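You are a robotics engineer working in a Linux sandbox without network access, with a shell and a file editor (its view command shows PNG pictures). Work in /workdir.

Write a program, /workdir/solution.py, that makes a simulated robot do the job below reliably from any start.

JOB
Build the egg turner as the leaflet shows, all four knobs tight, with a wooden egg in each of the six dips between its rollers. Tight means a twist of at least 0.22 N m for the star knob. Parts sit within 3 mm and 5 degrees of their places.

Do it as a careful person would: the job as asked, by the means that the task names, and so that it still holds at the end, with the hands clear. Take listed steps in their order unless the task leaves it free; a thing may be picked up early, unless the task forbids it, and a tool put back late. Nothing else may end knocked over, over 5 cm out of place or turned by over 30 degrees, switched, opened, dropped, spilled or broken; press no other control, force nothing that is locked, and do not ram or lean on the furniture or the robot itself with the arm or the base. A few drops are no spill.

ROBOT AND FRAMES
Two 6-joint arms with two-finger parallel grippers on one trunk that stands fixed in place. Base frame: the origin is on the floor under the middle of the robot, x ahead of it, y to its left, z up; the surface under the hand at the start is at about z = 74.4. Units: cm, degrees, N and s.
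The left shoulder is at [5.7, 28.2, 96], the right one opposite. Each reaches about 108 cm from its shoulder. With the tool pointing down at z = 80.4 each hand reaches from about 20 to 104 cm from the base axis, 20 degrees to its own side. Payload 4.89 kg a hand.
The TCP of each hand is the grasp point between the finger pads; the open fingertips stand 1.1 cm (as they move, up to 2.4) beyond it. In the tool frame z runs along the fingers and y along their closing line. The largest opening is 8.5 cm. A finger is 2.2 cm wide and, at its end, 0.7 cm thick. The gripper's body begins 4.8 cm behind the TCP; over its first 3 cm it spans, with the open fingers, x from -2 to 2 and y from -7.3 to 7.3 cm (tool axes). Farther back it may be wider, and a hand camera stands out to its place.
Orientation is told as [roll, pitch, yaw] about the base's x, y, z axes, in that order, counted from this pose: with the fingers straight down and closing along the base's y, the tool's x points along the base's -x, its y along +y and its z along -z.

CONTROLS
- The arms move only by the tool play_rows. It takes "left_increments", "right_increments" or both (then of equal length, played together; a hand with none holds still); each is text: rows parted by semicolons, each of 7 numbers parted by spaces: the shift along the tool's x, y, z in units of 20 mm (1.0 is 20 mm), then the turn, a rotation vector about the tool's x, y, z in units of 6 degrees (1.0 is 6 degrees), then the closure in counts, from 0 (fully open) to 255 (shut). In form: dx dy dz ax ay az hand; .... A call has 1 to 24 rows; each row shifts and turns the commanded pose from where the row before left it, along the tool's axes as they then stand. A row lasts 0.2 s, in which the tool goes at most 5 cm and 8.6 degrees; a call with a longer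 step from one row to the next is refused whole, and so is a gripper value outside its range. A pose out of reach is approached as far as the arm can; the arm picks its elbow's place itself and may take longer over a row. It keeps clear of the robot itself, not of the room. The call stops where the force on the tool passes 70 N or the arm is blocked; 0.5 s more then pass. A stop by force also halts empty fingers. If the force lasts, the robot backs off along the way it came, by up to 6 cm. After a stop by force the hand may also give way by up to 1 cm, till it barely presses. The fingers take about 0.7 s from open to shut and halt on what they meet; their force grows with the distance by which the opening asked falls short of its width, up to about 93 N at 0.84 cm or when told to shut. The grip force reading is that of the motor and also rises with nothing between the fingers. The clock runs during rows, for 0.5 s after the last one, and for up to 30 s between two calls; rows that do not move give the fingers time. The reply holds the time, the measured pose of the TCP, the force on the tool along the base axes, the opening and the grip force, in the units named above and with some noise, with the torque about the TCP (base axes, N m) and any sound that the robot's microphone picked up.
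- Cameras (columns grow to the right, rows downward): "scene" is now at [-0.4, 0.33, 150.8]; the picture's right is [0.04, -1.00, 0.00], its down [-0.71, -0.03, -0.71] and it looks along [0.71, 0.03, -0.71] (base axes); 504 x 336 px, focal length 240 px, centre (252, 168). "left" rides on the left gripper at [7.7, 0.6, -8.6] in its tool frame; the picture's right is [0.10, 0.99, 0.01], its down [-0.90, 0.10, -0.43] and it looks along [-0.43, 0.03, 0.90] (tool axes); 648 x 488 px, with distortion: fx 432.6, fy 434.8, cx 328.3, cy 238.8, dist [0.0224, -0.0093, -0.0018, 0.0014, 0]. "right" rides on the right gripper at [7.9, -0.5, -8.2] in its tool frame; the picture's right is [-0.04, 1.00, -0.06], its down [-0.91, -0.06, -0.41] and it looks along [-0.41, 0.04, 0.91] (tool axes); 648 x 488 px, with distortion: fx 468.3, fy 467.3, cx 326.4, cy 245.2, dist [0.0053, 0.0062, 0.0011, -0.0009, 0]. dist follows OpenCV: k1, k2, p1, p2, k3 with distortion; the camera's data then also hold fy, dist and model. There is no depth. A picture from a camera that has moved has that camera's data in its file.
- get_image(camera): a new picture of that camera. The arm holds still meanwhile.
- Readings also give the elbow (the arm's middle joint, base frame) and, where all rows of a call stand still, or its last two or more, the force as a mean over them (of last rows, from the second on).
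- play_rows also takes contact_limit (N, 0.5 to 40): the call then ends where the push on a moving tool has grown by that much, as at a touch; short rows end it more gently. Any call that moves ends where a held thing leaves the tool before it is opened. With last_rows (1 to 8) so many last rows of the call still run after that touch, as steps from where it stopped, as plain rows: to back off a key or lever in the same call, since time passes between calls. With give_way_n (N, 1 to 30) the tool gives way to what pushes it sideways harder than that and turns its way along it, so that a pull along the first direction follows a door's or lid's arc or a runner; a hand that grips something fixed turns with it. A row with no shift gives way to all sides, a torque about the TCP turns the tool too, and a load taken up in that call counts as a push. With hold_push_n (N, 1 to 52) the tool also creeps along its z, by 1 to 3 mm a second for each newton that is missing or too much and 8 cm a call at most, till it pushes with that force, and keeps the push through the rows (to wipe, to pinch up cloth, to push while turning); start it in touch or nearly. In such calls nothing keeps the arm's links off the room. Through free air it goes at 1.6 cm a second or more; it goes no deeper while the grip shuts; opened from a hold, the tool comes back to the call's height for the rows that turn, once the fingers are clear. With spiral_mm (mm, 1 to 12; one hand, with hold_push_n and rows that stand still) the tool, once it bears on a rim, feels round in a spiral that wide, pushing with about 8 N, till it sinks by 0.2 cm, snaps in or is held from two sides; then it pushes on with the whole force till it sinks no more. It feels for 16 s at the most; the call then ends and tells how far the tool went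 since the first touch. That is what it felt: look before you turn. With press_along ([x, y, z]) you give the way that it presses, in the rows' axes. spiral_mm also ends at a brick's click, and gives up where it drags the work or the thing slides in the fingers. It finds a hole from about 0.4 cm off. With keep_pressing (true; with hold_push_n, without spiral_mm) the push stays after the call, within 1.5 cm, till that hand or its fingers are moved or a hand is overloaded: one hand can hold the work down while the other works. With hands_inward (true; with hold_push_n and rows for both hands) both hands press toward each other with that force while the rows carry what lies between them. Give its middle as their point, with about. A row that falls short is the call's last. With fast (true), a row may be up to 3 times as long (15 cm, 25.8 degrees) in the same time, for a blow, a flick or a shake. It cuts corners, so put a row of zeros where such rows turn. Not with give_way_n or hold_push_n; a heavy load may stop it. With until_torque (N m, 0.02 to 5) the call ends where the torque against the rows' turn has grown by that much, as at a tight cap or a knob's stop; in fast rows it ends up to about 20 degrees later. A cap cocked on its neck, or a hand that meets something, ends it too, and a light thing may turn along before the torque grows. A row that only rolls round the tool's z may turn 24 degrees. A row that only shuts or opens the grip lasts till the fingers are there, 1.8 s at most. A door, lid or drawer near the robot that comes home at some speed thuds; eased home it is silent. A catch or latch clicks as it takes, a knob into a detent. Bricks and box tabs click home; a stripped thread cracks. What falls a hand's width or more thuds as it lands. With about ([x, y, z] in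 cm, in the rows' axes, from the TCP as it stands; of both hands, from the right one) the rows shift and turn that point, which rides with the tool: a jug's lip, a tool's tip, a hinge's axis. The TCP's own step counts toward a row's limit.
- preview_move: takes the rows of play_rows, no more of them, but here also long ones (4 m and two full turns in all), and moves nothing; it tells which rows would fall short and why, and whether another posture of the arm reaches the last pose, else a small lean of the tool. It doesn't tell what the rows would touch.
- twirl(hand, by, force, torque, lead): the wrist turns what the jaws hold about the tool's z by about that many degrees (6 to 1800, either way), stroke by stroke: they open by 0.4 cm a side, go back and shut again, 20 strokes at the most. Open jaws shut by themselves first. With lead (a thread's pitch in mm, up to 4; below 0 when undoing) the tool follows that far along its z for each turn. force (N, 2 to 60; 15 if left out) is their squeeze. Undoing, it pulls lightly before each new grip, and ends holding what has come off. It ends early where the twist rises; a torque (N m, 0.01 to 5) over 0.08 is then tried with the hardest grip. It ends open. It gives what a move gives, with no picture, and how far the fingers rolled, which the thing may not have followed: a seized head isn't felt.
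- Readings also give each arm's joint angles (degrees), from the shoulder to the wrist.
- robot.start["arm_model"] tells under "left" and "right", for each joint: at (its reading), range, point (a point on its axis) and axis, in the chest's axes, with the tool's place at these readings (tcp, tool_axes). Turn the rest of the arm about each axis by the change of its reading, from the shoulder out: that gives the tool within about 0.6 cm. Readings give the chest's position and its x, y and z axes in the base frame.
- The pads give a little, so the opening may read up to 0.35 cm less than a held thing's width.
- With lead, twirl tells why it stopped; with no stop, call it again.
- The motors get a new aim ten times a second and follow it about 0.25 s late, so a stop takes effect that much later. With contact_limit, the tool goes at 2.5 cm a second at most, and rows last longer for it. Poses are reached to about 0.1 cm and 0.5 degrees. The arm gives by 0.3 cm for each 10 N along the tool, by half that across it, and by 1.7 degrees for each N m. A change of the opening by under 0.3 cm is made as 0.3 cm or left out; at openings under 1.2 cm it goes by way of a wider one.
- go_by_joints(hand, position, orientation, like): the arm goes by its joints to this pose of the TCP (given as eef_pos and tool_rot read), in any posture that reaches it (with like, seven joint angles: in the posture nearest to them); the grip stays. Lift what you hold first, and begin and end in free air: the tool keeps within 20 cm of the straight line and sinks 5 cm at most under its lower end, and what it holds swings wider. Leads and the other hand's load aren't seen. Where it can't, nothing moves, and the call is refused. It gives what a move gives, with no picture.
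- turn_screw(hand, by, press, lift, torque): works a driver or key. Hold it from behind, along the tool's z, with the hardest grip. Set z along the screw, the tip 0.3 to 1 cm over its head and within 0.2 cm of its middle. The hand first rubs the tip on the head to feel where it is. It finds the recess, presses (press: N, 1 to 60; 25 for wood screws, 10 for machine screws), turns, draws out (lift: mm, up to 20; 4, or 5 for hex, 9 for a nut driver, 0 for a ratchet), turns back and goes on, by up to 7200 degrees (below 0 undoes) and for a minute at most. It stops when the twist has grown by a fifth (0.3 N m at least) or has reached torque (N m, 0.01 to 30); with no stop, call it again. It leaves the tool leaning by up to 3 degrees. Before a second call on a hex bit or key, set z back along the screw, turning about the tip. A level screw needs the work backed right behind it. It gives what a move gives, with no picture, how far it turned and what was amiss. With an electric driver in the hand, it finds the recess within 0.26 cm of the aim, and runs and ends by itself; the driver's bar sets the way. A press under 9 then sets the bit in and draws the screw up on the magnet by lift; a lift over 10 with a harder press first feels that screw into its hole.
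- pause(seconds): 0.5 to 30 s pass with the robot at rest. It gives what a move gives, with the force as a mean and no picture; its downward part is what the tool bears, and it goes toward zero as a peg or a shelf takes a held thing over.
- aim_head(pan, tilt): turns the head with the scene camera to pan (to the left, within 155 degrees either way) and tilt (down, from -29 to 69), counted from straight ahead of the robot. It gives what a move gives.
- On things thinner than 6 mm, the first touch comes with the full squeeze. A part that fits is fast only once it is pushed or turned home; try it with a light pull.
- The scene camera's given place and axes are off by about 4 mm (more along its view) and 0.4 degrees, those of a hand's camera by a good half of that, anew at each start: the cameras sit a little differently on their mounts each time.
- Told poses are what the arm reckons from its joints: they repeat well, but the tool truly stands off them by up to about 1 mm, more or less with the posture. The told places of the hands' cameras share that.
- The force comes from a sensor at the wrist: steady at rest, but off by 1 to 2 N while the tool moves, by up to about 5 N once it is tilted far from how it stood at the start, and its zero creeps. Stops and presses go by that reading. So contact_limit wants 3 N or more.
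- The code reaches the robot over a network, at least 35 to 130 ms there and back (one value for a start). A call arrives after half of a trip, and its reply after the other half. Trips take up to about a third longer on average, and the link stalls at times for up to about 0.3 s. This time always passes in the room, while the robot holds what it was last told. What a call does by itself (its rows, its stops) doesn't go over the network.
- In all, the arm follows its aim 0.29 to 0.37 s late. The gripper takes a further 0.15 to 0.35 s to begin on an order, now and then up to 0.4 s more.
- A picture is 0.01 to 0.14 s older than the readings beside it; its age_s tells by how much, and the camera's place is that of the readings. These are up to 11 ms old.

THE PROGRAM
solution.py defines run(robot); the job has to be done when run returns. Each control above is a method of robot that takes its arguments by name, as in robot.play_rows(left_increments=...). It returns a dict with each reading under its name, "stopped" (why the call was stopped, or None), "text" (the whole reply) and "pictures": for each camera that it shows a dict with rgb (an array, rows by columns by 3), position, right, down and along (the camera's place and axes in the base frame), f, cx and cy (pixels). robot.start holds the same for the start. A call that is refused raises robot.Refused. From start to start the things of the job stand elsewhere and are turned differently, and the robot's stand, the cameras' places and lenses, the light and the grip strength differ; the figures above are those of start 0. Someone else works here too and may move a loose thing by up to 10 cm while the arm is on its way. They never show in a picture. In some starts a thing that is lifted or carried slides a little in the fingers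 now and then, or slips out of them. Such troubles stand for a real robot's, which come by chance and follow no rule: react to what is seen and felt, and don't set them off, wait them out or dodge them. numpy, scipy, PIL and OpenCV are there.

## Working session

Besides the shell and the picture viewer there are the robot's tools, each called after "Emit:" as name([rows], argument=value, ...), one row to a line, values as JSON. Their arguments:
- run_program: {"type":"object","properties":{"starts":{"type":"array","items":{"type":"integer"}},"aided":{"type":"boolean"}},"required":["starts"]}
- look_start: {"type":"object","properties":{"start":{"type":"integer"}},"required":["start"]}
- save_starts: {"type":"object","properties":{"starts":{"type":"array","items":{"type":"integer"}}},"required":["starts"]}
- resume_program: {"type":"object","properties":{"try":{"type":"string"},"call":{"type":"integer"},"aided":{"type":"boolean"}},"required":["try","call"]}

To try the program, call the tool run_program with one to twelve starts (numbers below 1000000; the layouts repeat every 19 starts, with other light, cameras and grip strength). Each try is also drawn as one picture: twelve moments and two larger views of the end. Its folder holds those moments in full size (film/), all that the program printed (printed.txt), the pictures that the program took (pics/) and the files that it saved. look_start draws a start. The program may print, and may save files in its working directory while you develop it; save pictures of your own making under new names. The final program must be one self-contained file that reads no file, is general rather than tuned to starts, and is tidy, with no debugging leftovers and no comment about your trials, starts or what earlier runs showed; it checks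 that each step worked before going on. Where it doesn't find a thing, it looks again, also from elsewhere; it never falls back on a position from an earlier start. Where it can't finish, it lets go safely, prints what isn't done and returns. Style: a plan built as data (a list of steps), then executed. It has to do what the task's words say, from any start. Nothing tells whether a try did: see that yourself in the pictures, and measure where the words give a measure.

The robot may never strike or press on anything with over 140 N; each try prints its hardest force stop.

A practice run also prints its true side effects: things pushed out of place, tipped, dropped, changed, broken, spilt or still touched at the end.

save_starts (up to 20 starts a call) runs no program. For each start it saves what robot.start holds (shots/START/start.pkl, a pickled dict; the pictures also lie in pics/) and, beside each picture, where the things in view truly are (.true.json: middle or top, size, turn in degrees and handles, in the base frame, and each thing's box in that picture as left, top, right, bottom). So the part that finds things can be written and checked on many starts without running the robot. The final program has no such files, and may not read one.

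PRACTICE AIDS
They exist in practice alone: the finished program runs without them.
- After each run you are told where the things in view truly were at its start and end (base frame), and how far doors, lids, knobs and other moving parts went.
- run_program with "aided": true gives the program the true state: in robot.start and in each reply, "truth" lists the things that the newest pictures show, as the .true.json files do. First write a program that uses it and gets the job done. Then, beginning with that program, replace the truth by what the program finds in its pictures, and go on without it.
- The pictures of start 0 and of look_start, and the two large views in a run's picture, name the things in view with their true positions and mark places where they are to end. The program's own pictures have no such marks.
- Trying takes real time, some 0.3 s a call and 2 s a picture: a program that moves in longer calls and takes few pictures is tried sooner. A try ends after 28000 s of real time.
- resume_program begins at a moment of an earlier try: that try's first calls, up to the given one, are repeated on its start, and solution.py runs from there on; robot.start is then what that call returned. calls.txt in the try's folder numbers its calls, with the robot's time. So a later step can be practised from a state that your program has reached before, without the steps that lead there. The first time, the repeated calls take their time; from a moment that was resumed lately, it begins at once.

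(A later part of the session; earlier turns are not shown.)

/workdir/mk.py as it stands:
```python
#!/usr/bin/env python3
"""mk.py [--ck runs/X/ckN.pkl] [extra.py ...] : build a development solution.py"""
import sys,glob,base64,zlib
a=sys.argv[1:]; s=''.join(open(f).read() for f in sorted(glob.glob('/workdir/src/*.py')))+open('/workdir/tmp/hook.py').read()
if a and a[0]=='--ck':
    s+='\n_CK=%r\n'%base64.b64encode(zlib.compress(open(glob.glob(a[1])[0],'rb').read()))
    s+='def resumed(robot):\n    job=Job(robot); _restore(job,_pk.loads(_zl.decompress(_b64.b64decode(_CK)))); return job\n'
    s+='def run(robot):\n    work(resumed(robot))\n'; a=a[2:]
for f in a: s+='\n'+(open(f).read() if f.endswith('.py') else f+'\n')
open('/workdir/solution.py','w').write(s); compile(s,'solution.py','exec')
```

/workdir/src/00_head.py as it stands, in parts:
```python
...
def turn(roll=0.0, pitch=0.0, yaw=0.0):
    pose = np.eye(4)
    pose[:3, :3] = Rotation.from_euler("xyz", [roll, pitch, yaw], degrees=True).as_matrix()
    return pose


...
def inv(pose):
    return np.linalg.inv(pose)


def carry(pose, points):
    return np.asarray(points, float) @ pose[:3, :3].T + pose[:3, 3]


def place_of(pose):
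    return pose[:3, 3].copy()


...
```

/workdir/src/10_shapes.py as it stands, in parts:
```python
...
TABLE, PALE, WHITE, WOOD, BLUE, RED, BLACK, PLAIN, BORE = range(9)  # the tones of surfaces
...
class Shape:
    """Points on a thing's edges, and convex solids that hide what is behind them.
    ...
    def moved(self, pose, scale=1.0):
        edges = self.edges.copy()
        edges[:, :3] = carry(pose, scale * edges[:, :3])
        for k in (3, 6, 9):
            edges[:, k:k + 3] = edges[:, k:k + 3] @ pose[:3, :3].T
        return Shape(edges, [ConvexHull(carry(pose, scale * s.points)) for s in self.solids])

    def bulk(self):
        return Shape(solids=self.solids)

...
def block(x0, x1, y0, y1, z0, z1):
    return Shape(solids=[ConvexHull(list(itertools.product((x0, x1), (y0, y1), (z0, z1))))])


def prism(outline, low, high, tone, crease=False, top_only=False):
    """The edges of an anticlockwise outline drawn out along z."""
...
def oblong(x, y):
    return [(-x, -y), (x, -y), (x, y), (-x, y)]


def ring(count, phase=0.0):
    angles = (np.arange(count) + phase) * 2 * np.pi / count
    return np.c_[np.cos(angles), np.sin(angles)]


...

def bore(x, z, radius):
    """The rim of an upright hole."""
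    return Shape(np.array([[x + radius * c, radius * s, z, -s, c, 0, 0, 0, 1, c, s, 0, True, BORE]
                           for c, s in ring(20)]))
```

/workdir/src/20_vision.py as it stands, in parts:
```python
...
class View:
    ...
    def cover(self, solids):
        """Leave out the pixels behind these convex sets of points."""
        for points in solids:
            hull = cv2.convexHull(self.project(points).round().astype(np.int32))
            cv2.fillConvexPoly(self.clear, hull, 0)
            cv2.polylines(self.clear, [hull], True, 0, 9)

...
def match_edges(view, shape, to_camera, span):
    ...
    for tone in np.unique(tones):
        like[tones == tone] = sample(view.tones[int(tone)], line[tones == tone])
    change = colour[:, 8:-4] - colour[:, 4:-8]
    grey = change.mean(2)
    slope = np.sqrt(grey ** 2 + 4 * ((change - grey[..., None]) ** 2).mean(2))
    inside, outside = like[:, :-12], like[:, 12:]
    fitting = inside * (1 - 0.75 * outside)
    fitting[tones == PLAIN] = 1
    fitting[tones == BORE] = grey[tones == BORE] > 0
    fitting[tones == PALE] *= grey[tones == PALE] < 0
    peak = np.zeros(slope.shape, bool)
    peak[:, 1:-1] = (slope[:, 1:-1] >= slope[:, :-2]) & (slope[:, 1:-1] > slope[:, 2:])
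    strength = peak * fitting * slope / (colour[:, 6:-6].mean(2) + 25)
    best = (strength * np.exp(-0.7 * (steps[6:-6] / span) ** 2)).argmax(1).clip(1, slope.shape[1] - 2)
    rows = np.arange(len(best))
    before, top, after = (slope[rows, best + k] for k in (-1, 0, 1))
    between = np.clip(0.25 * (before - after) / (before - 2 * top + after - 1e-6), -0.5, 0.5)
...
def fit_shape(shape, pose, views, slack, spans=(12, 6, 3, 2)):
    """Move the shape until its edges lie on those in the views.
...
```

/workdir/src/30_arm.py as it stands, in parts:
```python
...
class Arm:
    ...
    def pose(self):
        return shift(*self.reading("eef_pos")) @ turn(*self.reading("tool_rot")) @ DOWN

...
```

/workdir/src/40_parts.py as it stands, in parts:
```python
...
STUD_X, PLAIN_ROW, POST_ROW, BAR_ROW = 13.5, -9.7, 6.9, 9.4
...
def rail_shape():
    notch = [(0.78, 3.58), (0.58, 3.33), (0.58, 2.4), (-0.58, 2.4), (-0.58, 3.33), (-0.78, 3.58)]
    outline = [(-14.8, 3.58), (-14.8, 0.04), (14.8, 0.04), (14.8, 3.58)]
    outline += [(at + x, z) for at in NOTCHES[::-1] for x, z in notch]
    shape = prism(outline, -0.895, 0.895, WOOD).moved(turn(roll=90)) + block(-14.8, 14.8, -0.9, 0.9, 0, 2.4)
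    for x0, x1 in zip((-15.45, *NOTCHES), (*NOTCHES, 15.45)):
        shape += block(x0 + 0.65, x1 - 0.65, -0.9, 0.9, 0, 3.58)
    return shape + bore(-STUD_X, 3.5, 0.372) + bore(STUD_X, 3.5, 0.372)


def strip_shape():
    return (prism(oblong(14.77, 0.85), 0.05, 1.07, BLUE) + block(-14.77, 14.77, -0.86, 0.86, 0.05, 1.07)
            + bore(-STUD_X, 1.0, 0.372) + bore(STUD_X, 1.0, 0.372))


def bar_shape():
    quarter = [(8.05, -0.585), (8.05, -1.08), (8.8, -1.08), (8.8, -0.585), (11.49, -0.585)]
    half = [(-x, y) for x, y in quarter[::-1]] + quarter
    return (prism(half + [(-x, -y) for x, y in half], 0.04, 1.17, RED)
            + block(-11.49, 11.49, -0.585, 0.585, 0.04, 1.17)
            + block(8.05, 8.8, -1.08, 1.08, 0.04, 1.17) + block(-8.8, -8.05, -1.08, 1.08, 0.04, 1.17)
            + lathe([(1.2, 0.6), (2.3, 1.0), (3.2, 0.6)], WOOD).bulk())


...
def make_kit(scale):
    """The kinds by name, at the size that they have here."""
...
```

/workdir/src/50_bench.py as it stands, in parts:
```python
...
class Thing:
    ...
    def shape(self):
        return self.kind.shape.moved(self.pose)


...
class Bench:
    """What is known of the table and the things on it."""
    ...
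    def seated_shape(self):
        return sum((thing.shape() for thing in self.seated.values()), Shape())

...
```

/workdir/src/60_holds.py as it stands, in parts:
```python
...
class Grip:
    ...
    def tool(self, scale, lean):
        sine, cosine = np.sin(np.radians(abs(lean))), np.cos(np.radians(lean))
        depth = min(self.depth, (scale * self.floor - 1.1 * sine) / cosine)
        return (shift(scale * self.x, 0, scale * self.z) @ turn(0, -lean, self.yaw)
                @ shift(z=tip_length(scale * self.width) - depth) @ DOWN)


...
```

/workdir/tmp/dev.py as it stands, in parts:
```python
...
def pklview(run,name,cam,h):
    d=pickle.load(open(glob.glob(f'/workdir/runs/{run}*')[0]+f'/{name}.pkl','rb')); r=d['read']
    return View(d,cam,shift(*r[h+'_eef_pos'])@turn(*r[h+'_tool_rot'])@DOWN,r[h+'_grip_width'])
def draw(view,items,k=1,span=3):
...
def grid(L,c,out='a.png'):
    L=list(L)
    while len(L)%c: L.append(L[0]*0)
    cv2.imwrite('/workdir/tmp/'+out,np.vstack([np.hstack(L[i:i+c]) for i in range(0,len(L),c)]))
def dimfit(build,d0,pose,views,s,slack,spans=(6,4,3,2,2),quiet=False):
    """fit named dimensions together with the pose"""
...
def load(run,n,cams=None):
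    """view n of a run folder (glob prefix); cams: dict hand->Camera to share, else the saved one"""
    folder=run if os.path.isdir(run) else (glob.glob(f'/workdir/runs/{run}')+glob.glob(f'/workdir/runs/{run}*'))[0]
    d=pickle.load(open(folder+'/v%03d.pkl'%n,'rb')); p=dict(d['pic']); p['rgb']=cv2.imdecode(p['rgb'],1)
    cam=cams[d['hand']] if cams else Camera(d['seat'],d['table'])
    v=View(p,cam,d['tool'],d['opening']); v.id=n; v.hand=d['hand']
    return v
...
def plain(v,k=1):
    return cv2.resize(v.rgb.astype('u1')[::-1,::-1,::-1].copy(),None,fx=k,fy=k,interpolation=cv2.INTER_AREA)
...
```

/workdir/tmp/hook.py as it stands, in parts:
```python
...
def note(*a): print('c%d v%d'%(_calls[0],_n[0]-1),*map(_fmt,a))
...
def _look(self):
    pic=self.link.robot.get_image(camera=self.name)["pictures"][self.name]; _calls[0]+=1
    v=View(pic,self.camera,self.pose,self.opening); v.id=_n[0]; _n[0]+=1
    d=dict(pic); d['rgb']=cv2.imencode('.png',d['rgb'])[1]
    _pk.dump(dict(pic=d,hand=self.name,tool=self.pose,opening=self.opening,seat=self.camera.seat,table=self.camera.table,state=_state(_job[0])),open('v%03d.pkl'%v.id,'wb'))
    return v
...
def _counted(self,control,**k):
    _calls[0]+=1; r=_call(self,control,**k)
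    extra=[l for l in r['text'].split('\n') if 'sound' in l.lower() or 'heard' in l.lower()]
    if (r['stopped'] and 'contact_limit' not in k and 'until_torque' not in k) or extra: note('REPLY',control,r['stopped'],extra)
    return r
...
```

Emit:
run_program(starts=[0], aided=true)

```text
start 0: the program crashed; ended at 323 s after 166 calls; force stops 0; side effects: turner keeper0 is still touched; picture: runs/011_start0/film.png
truly, at the start (base frame, cm): turner base board middle [85.4, 1.0, 78.0], turned -97.0 degrees; notched rail middle [83.2, 50.5, 76.1], turned -17.0 degrees; blue keeper strip middle [89.8, 33.1, 74.9], turned 1.0 degrees; notched rail middle [77.3, 38.6, 76.1], turned 16.0 degrees; blue keeper strip middle [83.9, 26.0, 74.9], turned -6.0 degrees; red push bar middle [85.2, 21.0, 76.0], turned -10.0 degrees; beech roller middle [80.7, -21.3, 77.1], turned -73.0 degrees; beech roller middle [82.6, -27.3, 77.1], turned -73.0 degrees; beech roller middle [84.4, -33.2, 77.1], turned -73.0 degrees; beech roller middle [86.2, -39.2, 77.1], turned -73.0 degrees; white wooden egg middle [64.5, 15.0, 76.9], turned 110.0 degrees; white wooden egg middle [64.4, 9.1, 76.9], turned 89.0 degrees; white wooden egg middle [64.3, 3.1, 76.9], turned -66.0 degrees; white wooden egg middle [64.1, -3.0, 76.9], turned -96.0 degrees; white wooden egg middle [64.0, -9.0, 76.9], turned 109.0 degrees; white wooden egg middle [63.8, -15.0, 76.9], turned -88.0 degrees
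truly, at the end (base frame, cm): turner base board middle [81.7, 1.7, 78.0], turned -96.0 degrees; notched rail middle [88.4, 1.0, 77.9], turned 84.0 degrees; blue keeper strip middle [72.4, 2.3, 82.8], turned -96.0 degrees; notched rail middle [72.3, 2.6, 77.9], turned -96.0 degrees; blue keeper strip middle [83.9, 26.0, 74.9], turned -6.0 degrees; red push bar middle [85.2, 21.0, 76.0], turned -10.0 degrees; beech roller middle [82.3, 10.6, 79.0], turned -95.0 degrees; beech roller middle [81.8, 4.7, 79.0], turned -96.0 degrees; beech roller middle [80.6, -7.3, 79.0], turned -96.0 degrees; beech roller middle [81.2, -1.3, 79.0], turned -96.0 degrees; white wooden egg middle [64.5, 15.0, 76.9], turned 110.0 degrees; white wooden egg middle [64.4, 9.1, 76.9], turned 89.0 degrees; white wooden egg middle [64.3, 3.1, 76.9], turned -66.0 degrees; white wooden egg middle [64.1, -3.0, 76.9], turned -96.0 degrees; white wooden egg middle [64.0, -9.0, 76.9], turned 109.0 degrees; white wooden egg middle [63.8, -15.0, 76.9], turned -88.0 degrees
3 0.00 | 0.00 0.00 -0.14>
c127 v37 in hand 0.92 43 <-0.00 -0.01 -0.01 | -0.00 0.00 -0.04>
c127 v37 board <0.04 -0.01 0.00 | 0.00 0.00 0.01>
c129 v37 lowered True -0.02 [0.70 0.40 1.10] [-0.05 0.11 -0.01]
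c133 v38 seated roller 0.93 144 <0.02 -0.04 -0.01 | 0.00 0.02 0.10>
c133 v38 == CHECKPOINT roller clock 266.60
c133 v38 hold roller [9.30 -1.40 4.70 90] right <3.40 0.00 1.39 | 0.00 0.00 0.00> 0 0.60 -0.15
c135 v39 follow roller 0.98 124 <0.06 0.07 -0.01 | 0.00 0.00 0.03>
c137 v40 follow roller 0.96 105 <0.03 0.00 0.01 | 0.00 -0.05 -0.00>
c140 v40 width 3.45 3.53 55.30
c143 v41 in hand 0.89 33 <-0.08 0.00 -0.02 | 0.00 0.24 0.02>
c143 v41 board <-0.01 0.04 0.00 | 0.00 0.00 -0.02>
c145 v42 in hand 0.96 32 <-0.04 -0.01 -0.01 | 0.00 -0.41 -0.01>
c145 v42 board <-0.02 0.03 0.00 | 0.00 0.00 -0.03>
c147 v42 lowered True -0.02 [0.00 0.70 0.80] [-0.13 -0.08 0.00]
c151 v43 seated roller 0.94 115 <-0.07 -0.03 -0.00 | 0.00 0.01 0.21>
c151 v43 == CHECKPOINT strip clock 295.90
c151 v43 hold strip [0 -9.70 5.40 0] left <-6.02 0.00 2.59 | 0.00 0.00 0.00> 0 1.10 0.07
c154 v44 follow strip 0.99 156 <-0.04 -0.03 0.00 | 0.00 0.00 0.06>
c156 v45 follow strip 0.72 108 <0.03 -0.03 0.00 | 0.00 0.00 -0.03>
c159 v45 width 1.76 1.75 77.80
c162 v46 in hand 0.70 41 <-0.01 -0.02 -0.05 | -0.00 2.36 -0.07>
c162 v46 board <0.14 0.13 0.00 | 0.00 0.00 0.11>
c164 v47 in hand 0.97 42 <-0.01 -0.01 -0.06 | 0.00 0.97 0.06>
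c164 v47 board <-0.01 -0.02 0.00 | 0.00 0.00 -0.07>
c166 v47 lowered True 2.42 [-0.10 -0.10 0.10] [0.03 -0.03 0.00]
Traceback (most recent call last):
  File "solution.py", line 1173, in run
    work(job)
    ~~~~^^^^^
  File "solution.py", line 1231, in work
    def work(job): _w(job); checkpoint("end")
                   ~~^^^^^
  File "solution.py", line 1180, in work
    job.mount(step, seat)
    ~~~~~~~~~^^^^^^^^^^^^
  File "solution.py", line 1226, in _mount2
    checkpoint(step.kind); return _mount(self,step,seat)
                                  ~~~~~~^^^^^^^^^^^^^^^^
  File "solution.py", line 1108, in mount
    step.lower(self, step, seat)
    ~~~~~~~~~~^^^^^^^^^^^^^^^^^^
  File "solution.py", line 1067, in lower
    raise Trouble(f"the {step.kind} stopped {short:.1f} cm short of its seat")
<run_path>.Trouble: the strip stopped 2.4 cm short of its seat
```

```bash
cd /workdir && head -48 runs/011_start0/printed.txt | cut -c1-130; tail -5 runs/011_start0/calls.txt | cut -c1-300; cat >> tmp/dev.py <<'EOF'
def folder_of(run): return (glob.glob(f'/workdir/runs/{run}')+sorted(glob.glob(f'/workdir/runs/{run}*')))[0]
_kits={}
def state(run,n):
    s=pickle.load(open(folder_of(run)+'/v%03d.pkl'%n,'rb'))['state']; b=Bench.__new__(Bench); b.scale=s['scale']
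    if b.scale not in _kits: _kits[b.scale]=make_kit(b.scale)
    b.kit=_kits[b.scale]; b.board=s['board']; b.loose=[Thing(b.kit[k],p) for k,p in s['loose']]
    b.seated={q:Thing(b.kit[k],p) for q,(k,p) in s['seated'].items()}; b.held=s['hold']; return b
def overlay(run,n,k=1):
    v=load(run,n); b=state(run,n); items=[(t.kind.shape,t.pose) for t in b.loose]
    if b.board is not None: items.append((b.kit['board'].shape+b.seated_shape(),b.board))
    if b.held: items.append((b.kit[b.held['thing'][0]].shape,v.tool@inv(b.held['tool'])))
    im=draw(v,items,k); cv2.putText(im,str(n),(5,20),0,.7,(0,255,255),2); return im
EOF
cat > show.py <<'EOF'
#!/usr/bin/env python3
"""show.py run n,n,n [columns] [size] [p]"""
exec(open('/workdir/tmp/dev.py').read())
a=sys.argv; ns=list(map(int,a[2].split(','))); c=int(a[3]) if len(a)>3 else 3; k=float(a[4]) if len(a)>4 else .8
ims=[plain(load(a[1],n),k) if len(a)>5 else overlay(a[1],n,k) for n in ns]
grid(ims,min(c,len(ns)))
EOF
chmod +x show.py; ./show.py 011 15,17,18,42,45,47
```

```text
c36 v13 == CHECKPOINT rail clock 70.50
c36 v13 hold rail [0 -9.70 1.80 0] left <-7.39 0.00 3.92 | 0.00 0.00 0.00> 0 1.10 -0.38
c38 v14 follow rail 0.97 191 <0.06 -0.01 0.00 | 0.00 0.00 -0.00>
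c40 v15 follow rail 0.96 126 <0.00 0.04 0.00 | 0.00 0.00 -0.02>
c43 v15 width 1.76 1.75 86.50
c46 v16 in hand 1.00 52 <-0.05 -0.03 -0.04 | -0.00 2.25 -0.10>
c46 v16 board <-0.01 0.02 0.00 | 0.00 0.00 -0.12>
c48 v17 in hand 1.00 51 <-0.01 -0.01 -0.00 | 0.00 0.26 0.02>
c48 v17 board <-0.02 -0.05 0.00 | 0.00 0.00 0.12>
c51 v17 lowered True 0.09 [-0.40 -0.10 1.40] [-0.06 0.00 0.07]
c52 v17 draw 4.20 False [4.80 -0.30 -0.70]
c56 v18 seated rail 0.92 184 <-0.01 -0.09 0.00 | -0.00 0.00 -0.02>
c56 v18 == CHECKPOINT rail clock 122.40
c56 v18 hold rail [0 6.90 1.80 0] left <-11.08 0.00 3.92 | 0.00 0.00 0.00> 0 1.10 0.13
c59 v19 follow rail 0.91 171 <0.06 -0.02 0.00 | 0.00 0.00 -0.06>
c61 v20 follow rail 0.91 103 <-0.01 0.01 0.00 | 0.00 0.00 0.07>
c64 v20 width 1.76 1.75 92.10
c69 v21 in hand 1.00 30 <-0.02 -0.02 -0.02 | 0.00 -0.17 -0.04>
c69 v21 board <0.04 -0.03 0.00 | 0.00 0.00 -0.07>
c71 v22 in hand 1.00 30 <-0.02 0.02 -0.02 | -0.00 -0.02 0.02>
c71 v22 board <0.01 0.03 0.00 | 0.00 0.00 0.00>
c74 v22 lowered True 0.13 [0.20 0.00 0.20] [0.16 -0.04 0.00]
c78 v23 seated rail 0.97 154 <-0.02 0.03 0.00 | -0.00 0.00 -0.03>
c78 v23 == CHECKPOINT roller clock 170.10
c78 v23 hold roller [-9.30 -1.40 4.70 90] right <-3.40 0.00 1.39 | 0.00 0.00 0.00> 0 1.10 -0.35
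c81 v24 follow roller 0.94 160 <0.05 0.04 -0.03 | 0.00 0.05 0.05>
c83 v25 follow roller 0.91 103 <0.01 0.02 -0.00 | -0.00 0.02 -0.01>
c86 v25 width 3.48 3.53 72.30
c89 v26 in hand 0.91 43 <-0.14 0.01 -0.02 | -0.00 -0.34 0.01>
c89 v26 board <-0.04 0.01 0.00 | 0.00 0.00 -0.08>
c91 v27 in hand 0.91 43 <-0.01 -0.00 -0.01 | 0.00 -0.02 -0.01>
c91 v27 board <0.01 -0.01 0.00 | 0.00 0.00 0.02>
c93 v27 lowered True 0.00 [0.40 0.10 0.70] [-0.05 -0.06 0.00]
c97 v28 seated roller 0.96 144 <-0.08 -0.03 -0.00 | 0.00 0.02 0.20>
c97 v28 == CHECKPOINT roller clock 204.40
c97 v28 hold roller [-3.10 -1.40 4.70 90] right <3.40 0.00 1.39 | 0.00 0.00 0.00> 0 0.60 -0.14
c99 v29 follow roller 0.99 123 <0.02 0.04 -0.02 | -0.00 0.00 -0.02>
c101 v30 follow roller 0.96 108 <0.05 0.02 0.01 | 0.00 -0.06 -0.03>
c104 v30 width 3.45 3.53 55.80
c107 v31 in hand 0.92 32 <-0.10 0.01 0.01 | -0.00 -0.58 0.05>
c107 v31 board <0.02 0.02 0.00 | 0.00 0.00 -0.01>
c109 v32 in hand 0.98 33 <-0.01 -0.01 0.00 | -0.00 -0.08 0.01>
c109 v32 board <-0.03 0.01 0.00 | 0.00 0.00 -0.02>
c111 v32 lowered True 0.04 [-0.20 0.20 0.80] [-0.08 -0.11 -0.02]
c115 v33 seated roller 0.93 121 <0.00 0.03 -0.00 | -0.00 0.01 -0.16>
c115 v33 == CHECKPOINT roller clock 236.10
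c115 v33 hold roller [3.10 -1.40 4.70 90] right <-3.40 0.00 1.39 | 0.00 0.00 0.00> 0 0.60 -0.20
c117 v34 follow roller 0.96 159 <0.08 0.07 -0.03 | 0.00 0.04 0.05>
162 318.0 s get_image
163 319.9 s play_rows
164 319.9 s get_image
165 321.2 s play_rows
166 322.6 s play_rows
```

View /workdir/tmp/a.png

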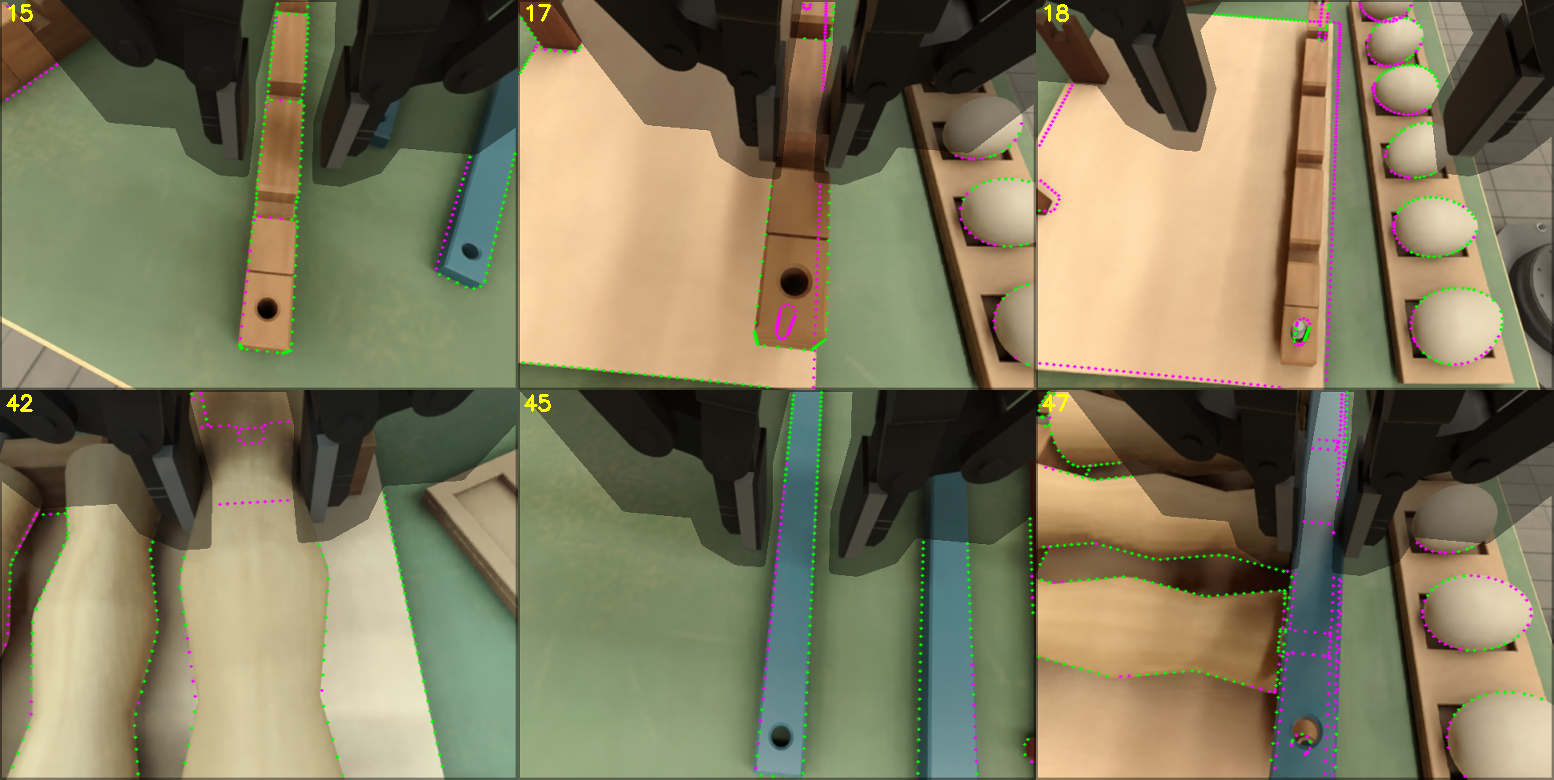

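```bash
cd /workdir && python3 - <<'EOF'
s=open('tmp/hook.py').read()
s=s.replace('''    pic=self.link.robot.get_image(camera=self.name)["pictures"][self.name]; _calls[0]+=1
''','''    r=self.link.robot.get_image(camera=self.name); pic=r["pictures"][self.name]; _calls[0]+=1
    h=_job[0].hold; _truth[:]=r.get('truth') or []
    if h and _truth:
        P=h.arm.pose@inv(h.tool); c=[t for t in _truth if h.thing.kind.name in t['name'].split()]
        if c:
            t=min(c,key=lambda t:np.linalg.norm(t['centre']-place_of(P))); note('   truth held',t['centre'],t['tilt'],t['foot_top_z'],'mine',P)
''').replace("_n=[0];","_truth=[]; _n=[0];")
s=s.replace("    if (r['stopped'] and 'contact_limit' not in k and 'until_torque' not in k) or extra:","    if (r['stopped'] and (_loud or 'contact_limit' not in k and 'until_torque' not in k)) or extra:").replace("_truth=[];","_loud=False; _truth=[];")
open('tmp/hook.py','w').write(s)
EOF
./mk.py --ck runs/011_start0/ck151.pkl 'del PLAN[3:]
_loud=True'; python3 -c "
import pickle; d=pickle.load(open('/workdir/shots/0/start.pkl','rb')); print(d.keys())"
```

```text
dict_keys(['stopped', 'text', 'clock', 'left_eef_pos', 'left_tool_rot', 'left_ft_force', 'left_ft_torque', 'left_grip_width', 'left_grasp_force', 'left_joint angles', 'left_elbow', 'right_eef_pos', 'right_tool_rot', 'right_ft_force', 'right_ft_torque', 'right_grip_width', 'right_grasp_force', 'right_joint angles', 'right_elbow', 'chest position', 'chest axes', 'head pan, tilt', 'pictures', 'arm_model'])
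```

Emit:
resume_program(try="011_start0", call=151, aided=true)

```text
start 0: the program crashed; ended at 323 s after 15 calls; force stops 0; side effects: turner keeper0 is still touched; picture: runs/012_start0/film.png
truly, at the start (base frame, cm): turner base board middle [85.4, 1.0, 78.0], turned -97.0 degrees; notched rail middle [83.2, 50.5, 76.1], turned -17.0 degrees; blue keeper strip middle [89.8, 33.1, 74.9], turned 1.0 degrees; notched rail middle [77.3, 38.6, 76.1], turned 16.0 degrees; blue keeper strip middle [83.9, 26.0, 74.9], turned -6.0 degrees; red push bar middle [85.2, 21.0, 76.0], turned -10.0 degrees; beech roller middle [80.7, -21.3, 77.1], turned -73.0 degrees; beech roller middle [82.6, -27.3, 77.1], turned -73.0 degrees; beech roller middle [84.4, -33.2, 77.1], turned -73.0 degrees; beech roller middle [86.2, -39.2, 77.1], turned -73.0 degrees; white wooden egg middle [64.5, 15.0, 76.9], turned 110.0 degrees; white wooden egg middle [64.4, 9.1, 76.9], turned 89.0 degrees; white wooden egg middle [64.3, 3.1, 76.9], turned -66.0 degrees; white wooden egg middle [64.1, -3.0, 76.9], turned -96.0 degrees; white wooden egg middle [64.0, -9.0, 76.9], turned 109.0 degrees; white wooden egg middle [63.8, -15.0, 76.9], turned -88.0 degrees
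truly, at the end (base frame, cm): turner base board middle [81.7, 1.7, 78.0], turned -96.0 degrees; notched rail middle [88.4, 1.0, 77.9], turned 84.0 degrees; blue keeper strip middle [72.4, 2.5, 82.1], turned -96.0 degrees; notched rail middle [72.3, 2.6, 77.9], turned -96.0 degrees; blue keeper strip middle [83.9, 26.0, 74.9], turned -6.0 degrees; red push bar middle [85.2, 21.0, 76.0], turned -10.0 degrees; beech roller middle [82.3, 10.6, 79.0], turned -95.0 degrees; beech roller middle [81.8, 4.7, 79.0], turned -96.0 degrees; beech roller middle [80.6, -7.3, 79.0], turned -96.0 degrees; beech roller middle [81.2, -1.3, 79.0], turned -96.0 degrees; white wooden egg middle [64.5, 15.0, 76.9], turned 110.0 degrees; white wooden egg middle [64.4, 9.1, 76.9], turned 89.0 degrees; white wooden egg middle [64.3, 3.1, 76.9], turned -66.0 degrees; white wooden egg middle [64.1, -3.0, 76.9], turned -96.0 degrees; white wooden egg middle [64.0, -9.0, 76.9], turned 109.0 degrees; white wooden egg middle [63.8, -15.0, 76.9], turned -88.0 degrees
c151 v43 == CHECKPOINT strip clock 295.90
c151 v43 hold strip [0 -9.70 5.40 0] left <-6.02 0.00 2.59 | 0.00 0.00 0.00> 0 1.10 0.07
c154 v44 follow strip 1.00 156 <-0.03 -0.02 0.00 | 0.00 0.00 0.02>
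c156 v45 follow strip 0.77 108 <0.03 -0.01 0.00 | 0.00 0.00 0.07>
c159 v45 width 1.72 1.75 78.00
c162 v45    truth held [72.30 2.50 86.00] 1 [85.40 86.60] mine <72.30 2.56 85.60 | -0.30 0.10 -95.80>
c162 v46 in hand 0.70 42 <-0.01 -0.03 -0.06 | 0.00 0.82 0.07>
c162 v46 board <0.13 0.13 0.00 | 0.00 0.00 0.09>
c164 v46    truth held [72.40 2.40 82.70] 1 [82.00 83.50] mine <72.39 2.51 82.30 | -0.20 0.12 -95.88>
c164 v47 in hand 0.83 40 <-0.01 -0.00 -0.05 | 0.00 0.89 0.11>
c164 v47 board <0.01 0.00 0.00 | 0.00 0.00 -0.07>
c166 v47 REPLY play_rows stopped in row 6 (left hand): the force on the tool changed by as much as was asked; the commanded pose now lies on the row's line, as far along as the tool got []
c166 v47 lowered True 2.06 [0.00 0.20 0.10] [0.00 -0.02 0.00]
Traceback (most recent call last):
  File "solution.py", line 1238, in run
    work(resumed(robot))
    ~~~~^^^^^^^^^^^^^^^^
  File "solution.py", line 1180, in work
    job.mount(step, seat)
    ~~~~~~~~~^^^^^^^^^^^^
  File "solution.py", line 1231, in _mount2
    checkpoint(step.kind); return _mount(self,step,seat)
                                  ~~~~~~^^^^^^^^^^^^^^^^
  File "solution.py", line 1108, in mount
    step.lower(self, step, seat)
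    ~~~~~~~~~~^^^^^^^^^^^^^^^^^^
  File "solution.py", line 1067, in lower
    raise Trouble(f"the {step.kind} stopped {short:.1f} cm short of its seat")
<run_path>.Trouble: the strip stopped 2.1 cm short of its seat
```

```bash
cd /workdir && cat > tmp/t8.py <<'EOF'
exec(open('/workdir/tmp/dev.py').read())
ims=[]
for run,n in (('012',46),('012',47),('011',47)):
    v=load(run,n); b=state(run,n); sh=b.kit['strip'].shape.moved(inv(b.held['tool']))
    f=fit_shape(sh,v.tool,[v],(0.1, 0.02, 0.05, 0, 1, 0.1))
    ims.append(draw(v,[(sh,f.pose),(b.kit['board'].shape+b.seated_shape().bulk(),b.board)],3)[500:,800:1300])
    P=inv(b.board)@f.pose@inv(b.held['tool']); print(carry(P,np.array([[-13.5,0,0],[13.5,0,0]])*b.scale)/b.scale)
grid(ims,3)
EOF
python3 tmp/t8.py
```

```text
[[-13.442  -9.726  11.65 ]
 [ 13.555  -9.775  11.216]]
[[-13.554  -9.684   8.256]
 [ 13.441  -9.829   7.779]]
[[-13.449  -9.727   8.236]
 [ 13.546  -9.742   7.701]]
```

View /workdir/tmp/a.png

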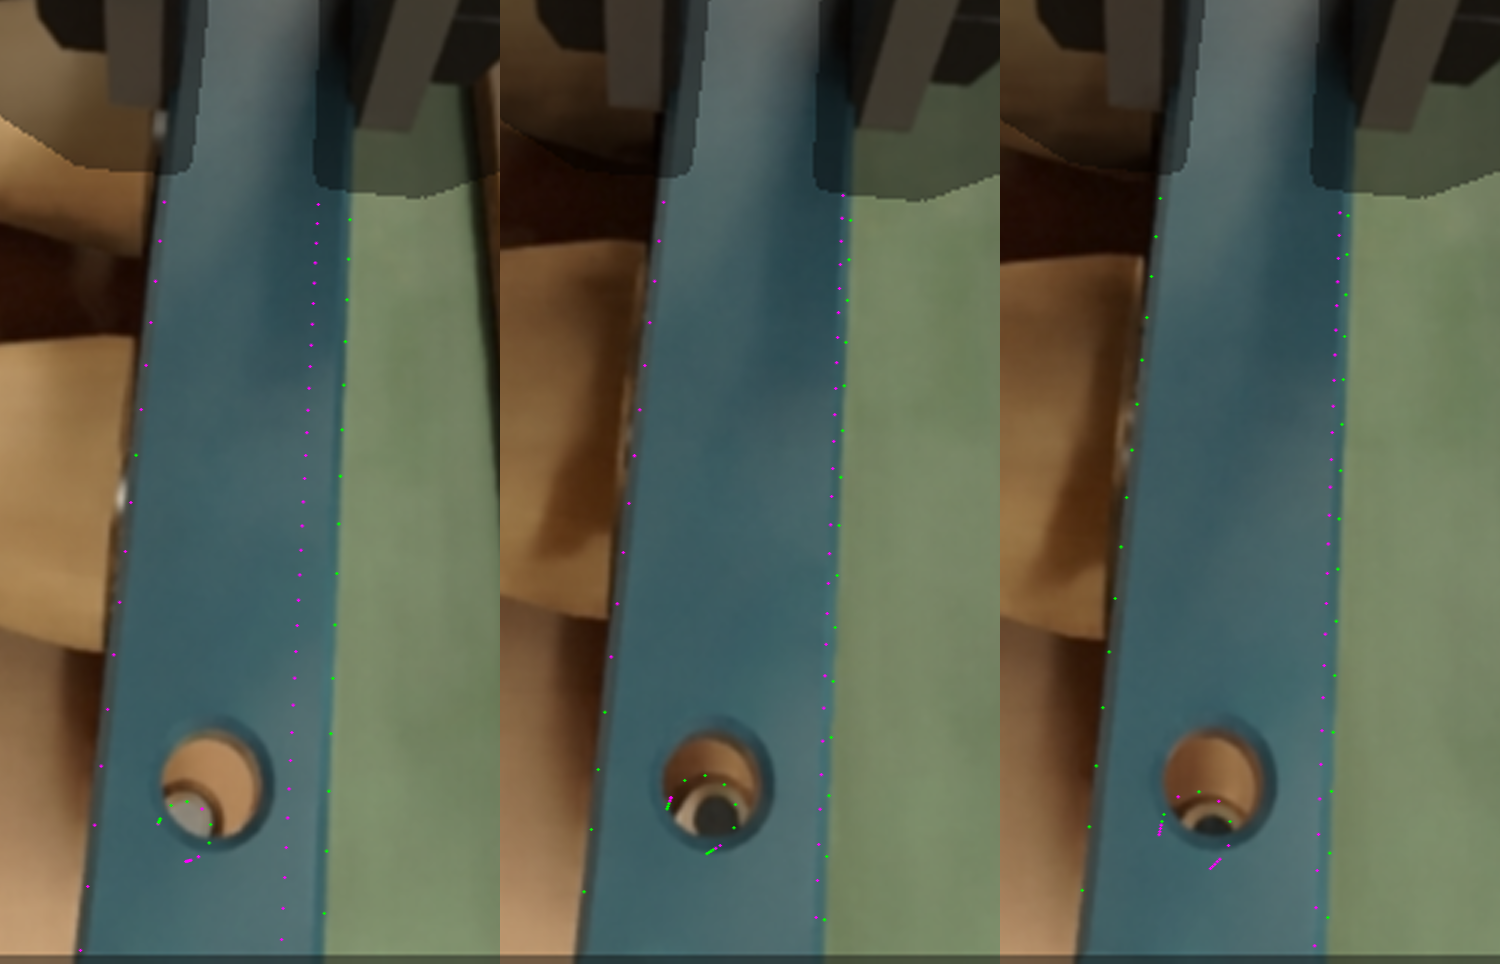

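View /workdir/runs/012_start0/film.png

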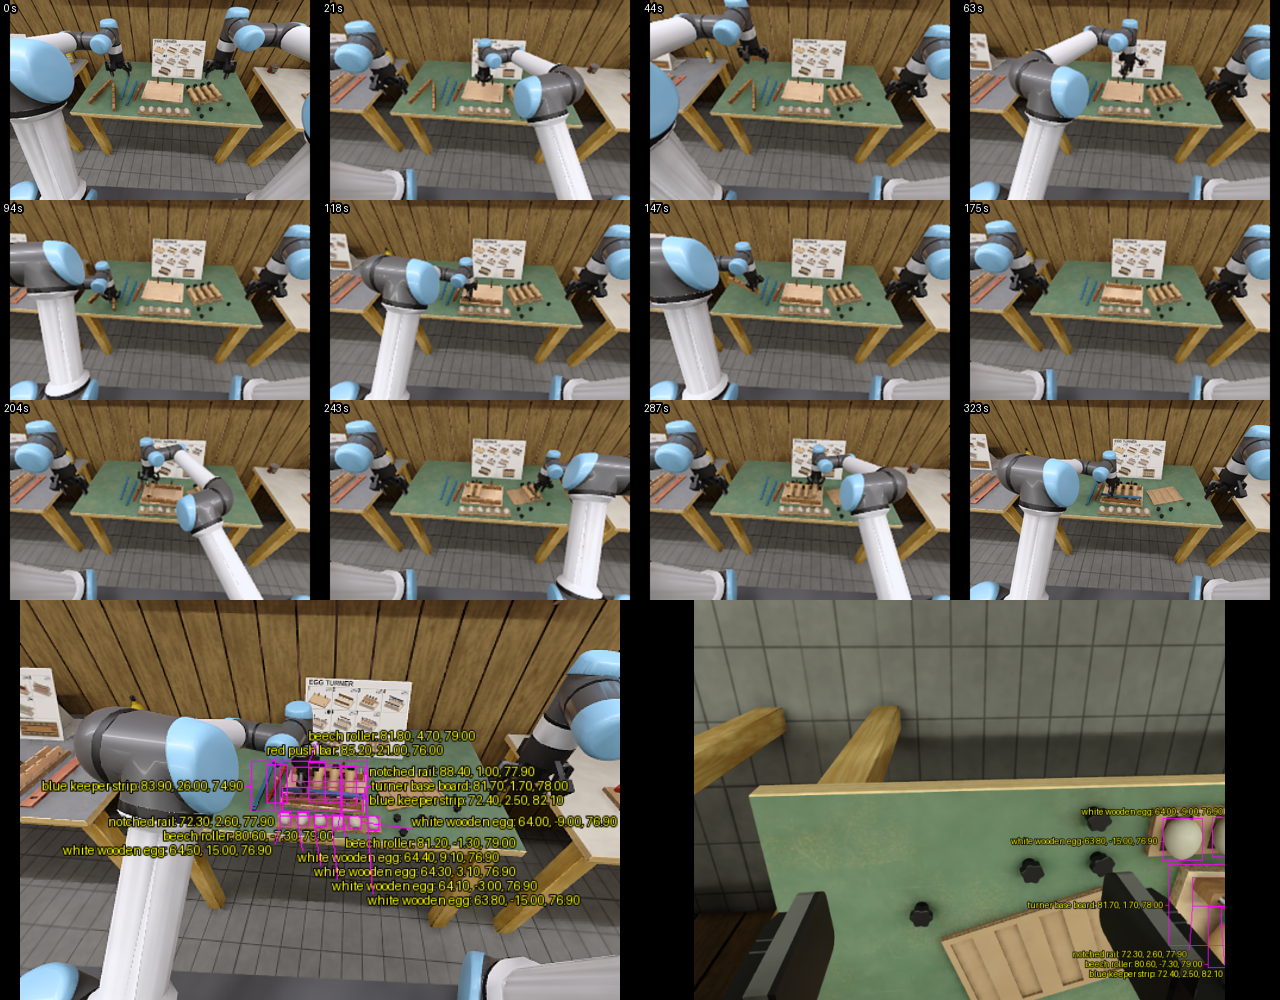

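```bash
cd /workdir && cat > tmp/t8.py <<'EOF'
exec(open('/workdir/tmp/dev.py').read())
ims=[]; B=state('011',24).board
for n in (18,21,22,23,26,27,28,31,33,36,38,41,43,46,47):
    v=load('011',n); b=state('011',n+1 if n<47 else n); h=state('011',n).held
    if h: v.cover(carry(v.tool@inv(h['tool']),s.points) for s in b.kit[h['thing'][0]].shape.solids)
    sh=b.kit['board'].shape+b.seated_shape().bulk()
    f=fit_shape(sh,B,[v],(.1,.1,0,0,0,.3),(6,3,2))
    note(n,v.hand,bool(h),f.support,f.count,inv(B)@f.pose,'run:',inv(B)@b.board)
    if n in (23,28,43,46): ims.append(draw(v,[(sh,f.pose)],1.2))
grid(ims,2)
EOF
python3 tmp/t8.py
```

```text
c0 v-1 18 left False 0.97 173 <-0.06 0.00 0.00 | 0.00 0.00 0.03> run: <-0.06 -0.01 0.00 | 0.00 0.00 0.00>
c0 v-1 21 left True 0.88 106 <-0.01 -0.04 0.00 | 0.00 0.00 -0.05> run: <-0.01 -0.04 0.00 | 0.00 0.00 -0.07>
c0 v-1 22 left True 0.87 77 <-0.00 -0.01 0.00 | 0.00 0.00 -0.06> run: <-0.00 -0.01 0.00 | 0.00 0.00 -0.06>
c0 v-1 23 left False 0.80 211 <-0.00 -0.00 0.00 | 0.00 0.00 -0.01> run: <-0.00 0.00 0.00 | 0.00 0.00 0.00>
c0 v-1 26 right True 0.98 84 <-0.04 0.01 0.00 | 0.00 0.00 -0.10> run: <-0.04 0.01 0.00 | 0.00 0.00 -0.08>
c0 v-1 27 right True 0.98 74 <-0.03 -0.01 0.00 | 0.00 0.00 -0.08> run: <-0.03 -0.00 0.00 | 0.00 0.00 -0.06>
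c0 v-1 28 right False 0.91 153 <-0.04 -0.02 0.00 | 0.00 0.00 -0.12> run: <-0.04 -0.01 0.00 | 0.00 0.00 -0.09>
c0 v-1 31 right True 0.97 40 <-0.02 -0.04 0.00 | 0.00 0.00 -0.12> run: <-0.02 0.00 0.00 | 0.00 0.00 -0.10>
c0 v-1 33 right False 0.77 104 <0.00 -0.05 0.00 | 0.00 0.00 0.04> run: <-0.00 -0.03 0.00 | 0.00 0.00 0.04>
c0 v-1 36 right True 0.98 96 <-0.10 -0.00 0.00 | 0.00 0.00 -0.10> run: <-0.08 -0.00 0.00 | 0.00 0.00 -0.11>
c0 v-1 38 right False 0.95 155 <-0.10 -0.03 0.00 | 0.00 0.00 -0.12> run: <-0.08 -0.03 0.00 | 0.00 0.00 -0.11>
c0 v-1 41 right True 1.00 35 <-0.09 0.00 0.00 | 0.00 0.00 -0.12> run: <-0.09 0.02 0.00 | 0.00 0.00 -0.13>
c0 v-1 43 right False 0.85 122 <-0.10 -0.02 0.00 | 0.00 0.00 -0.18> run: <-0.10 -0.03 0.00 | 0.00 0.00 -0.16>
c0 v-1 46 left True 0.80 26 <-0.03 0.03 0.00 | 0.00 0.00 0.01> run: <0.05 0.10 0.00 | 0.00 0.00 -0.04>
c0 v-1 47 left True 0.00 0 <-0.00 0.00 0.00 | 0.00 0.00 0.00> run: <0.05 0.10 0.00 | 0.00 0.00 -0.04>
```

View /workdir/tmp/a.png

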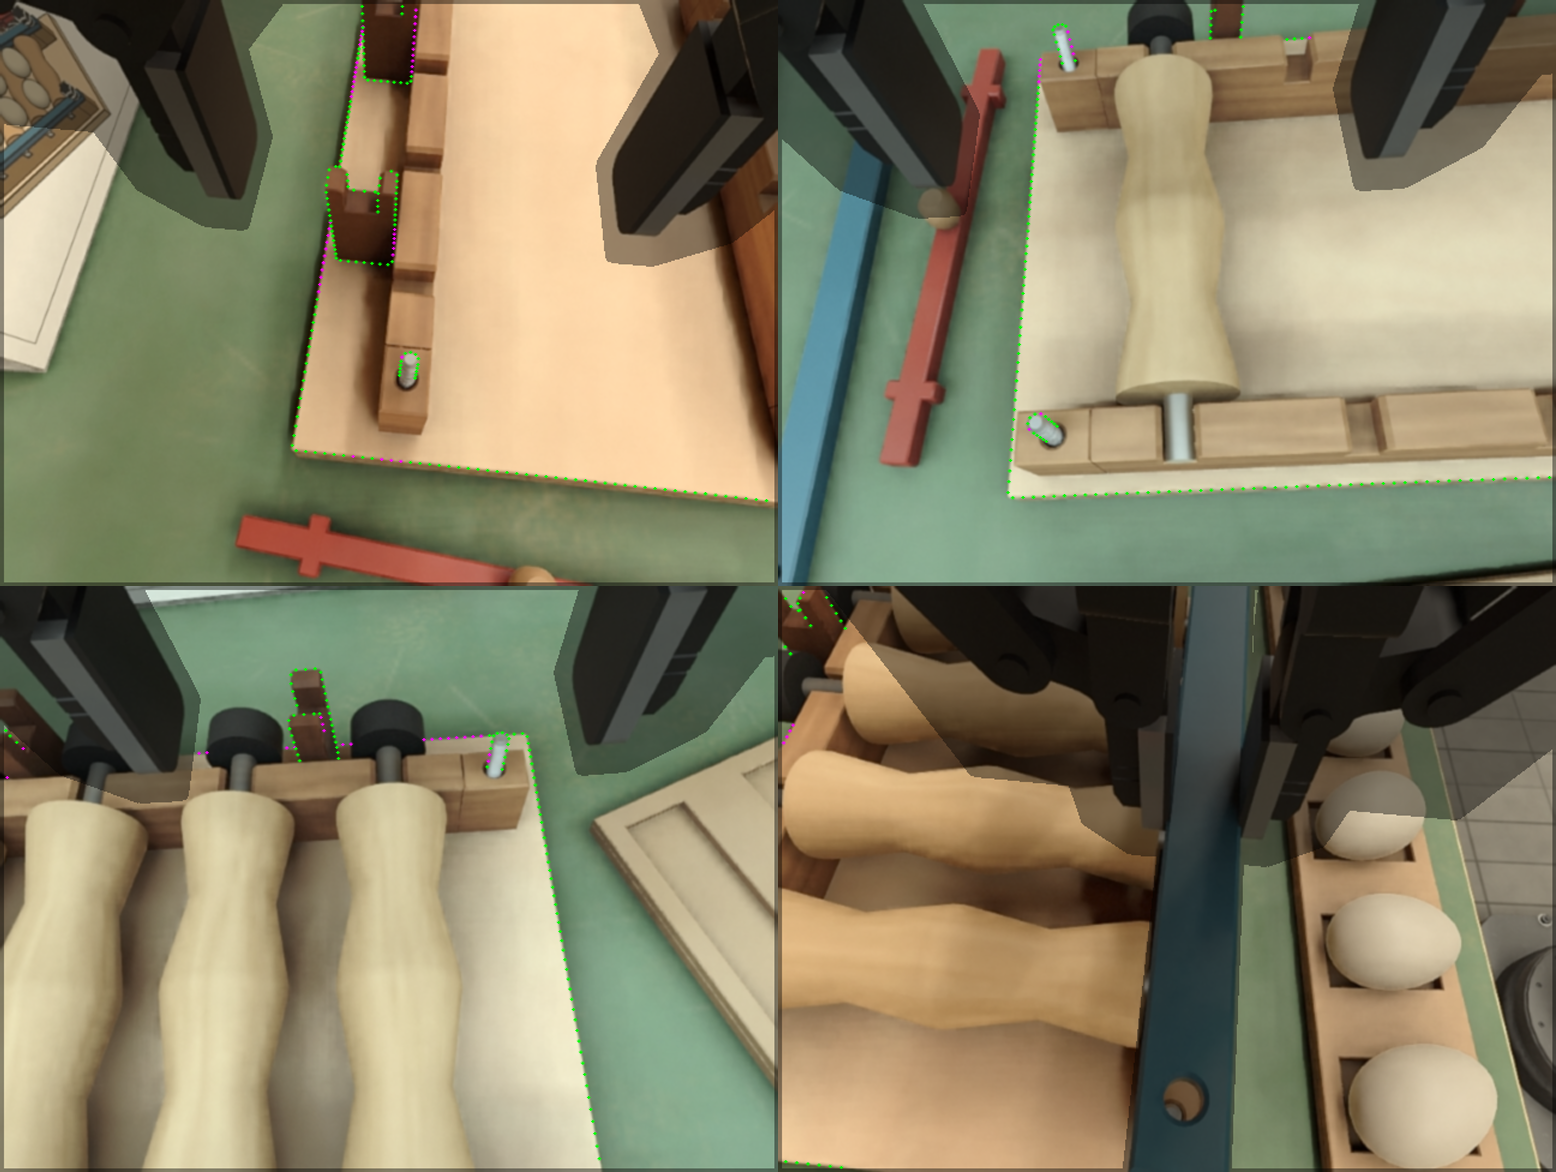

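```bash
cd /workdir && python3 - <<'EOF'
s=open('src/10_shapes.py').read()
a=s.index('def bore(')
s=s[:a]+'''def bore(x, low, high, radius, tone):
    """The rims of an upright hole; of a deep, dark one only the upper rim shows."""
    rows = []
    for c, s in ring(28):
        rows.append([x + radius * c, radius * s, high, -s, c, 0, 0, 0, 1, -c, -s, 0, tone == BORE, tone])
        if tone != BORE:
            rows.append([x + radius * c, radius * s, low, -s, c, 0, -c, -s, 0, 0, 0, -1, False, tone])
    return Shape(np.array(rows))
'''
open('src/10_shapes.py','w').write(s)
s=open('src/20_vision.py').read()
s=s.replace("fitting[tones == BORE] = grey[tones == BORE] > 0","fitting[tones == BORE] = grey[tones == BORE] < 0")
if not s.startswith('\n\n'): s='\n\n'+s.lstrip('\n')
open('src/20_vision.py','w').write(s)
s=open('src/40_parts.py').read()
s=s.replace("-0.9, 0.9, 0, 3.58)\n    return shape + bore(-STUD_X, 3.5, 0.372) + bore(STUD_X, 3.5, 0.372)","-0.9, 0.9, 0, 3.52)\n    return sum((bore(x, 0.1, 3.5, 0.372, BORE) for x in (-STUD_X, STUD_X)), shape)")
a=s.index('def strip_shape'); b=s.index('def bar_shape')
s=s[:a]+'''def strip_shape(x=14.77, y=0.85, lo=0.05, hi=1.07, b0=0.1, b1=1.0, r=0.372):
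    shape = prism(oblong(x, y), lo, hi, BLUE) + block(0.42 - STUD_X, STUD_X - 0.42, -0.86, 0.86, 0.05, 1.07)
    for half in (turn(), turn(yaw=180)):
        shape += (block(-14.77, 14.77, 0.42, 0.86, 0.05, 1.07) + block(STUD_X + 0.42, 14.77, -0.86, 0.86, 0.05, 1.07)
                  + bore(STUD_X, b0, b1, r, BLUE)).moved(half)
    return shape


'''+s[b:]
open('src/40_parts.py','w').write(s)
EOF
cat > tmp/t8.py <<'EOF'
exec(open('/workdir/tmp/dev.py').read())
ims=[]
for run in ('011','012'):
    b=state(run,45); V=[load(run,44),load(run,45)]; t=min((t for t in b.loose if t.kind.name=='strip'),key=lambda t:abs(t.pose[1,3]-33))
    sh,P=dimfit(strip_shape,dict(y=.85,x=14.77,r=.372),t.pose,V,b.scale,[1,1,0,0,0,1])
    ims+=[draw(v,[(sh,P)],3)[800:,850:1250] for v in V]
    for n in (46,47):
        v=load(run,n); T=v.tool@inv(state(run,46).held['tool'])
        sh,P=dimfit(strip_shape,dict(y=.85,r=.372),T,[v],b.scale,[1,1,0,0,0,1]); note(inv(T)@P)
        ims.append(draw(v,[(sh,P)],3)[800:,850:1250])
grid(ims,4)
EOF
python3 tmp/t8.py
```

```text
{'y': 0.894, 'x': 14.828, 'r': 0.392} [89.89  33.016 74.507] 0.61 med 0.21
{'y': 0.901, 'r': 0.387} [72.239  2.443 85.603] -95.68 med 0.08
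c0 v-1 <0.14 -0.02 0.00 | 0.00 0.00 0.02>
{'y': 0.901, 'r': 0.41} [72.341  2.177 82.459] -95.69 med 0.12
c0 v-1 <0.13 -0.05 -0.00 | 0.00 0.00 0.01>
{'y': 0.893, 'x': 14.823, 'r': 0.392} [89.893 33.026 74.507] 0.61 med 0.25
{'y': 0.893, 'r': 0.381} [72.281  2.466 85.6  ] -95.79 med 0.1
c0 v-1 <0.10 -0.01 0.00 | -0.00 0.00 0.01>
{'y': 0.896, 'r': 0.427} [72.406  2.309 82.327] -95.76 med 0.12
c0 v-1 <0.17 -0.01 0.00 | -0.00 0.00 0.04>
```

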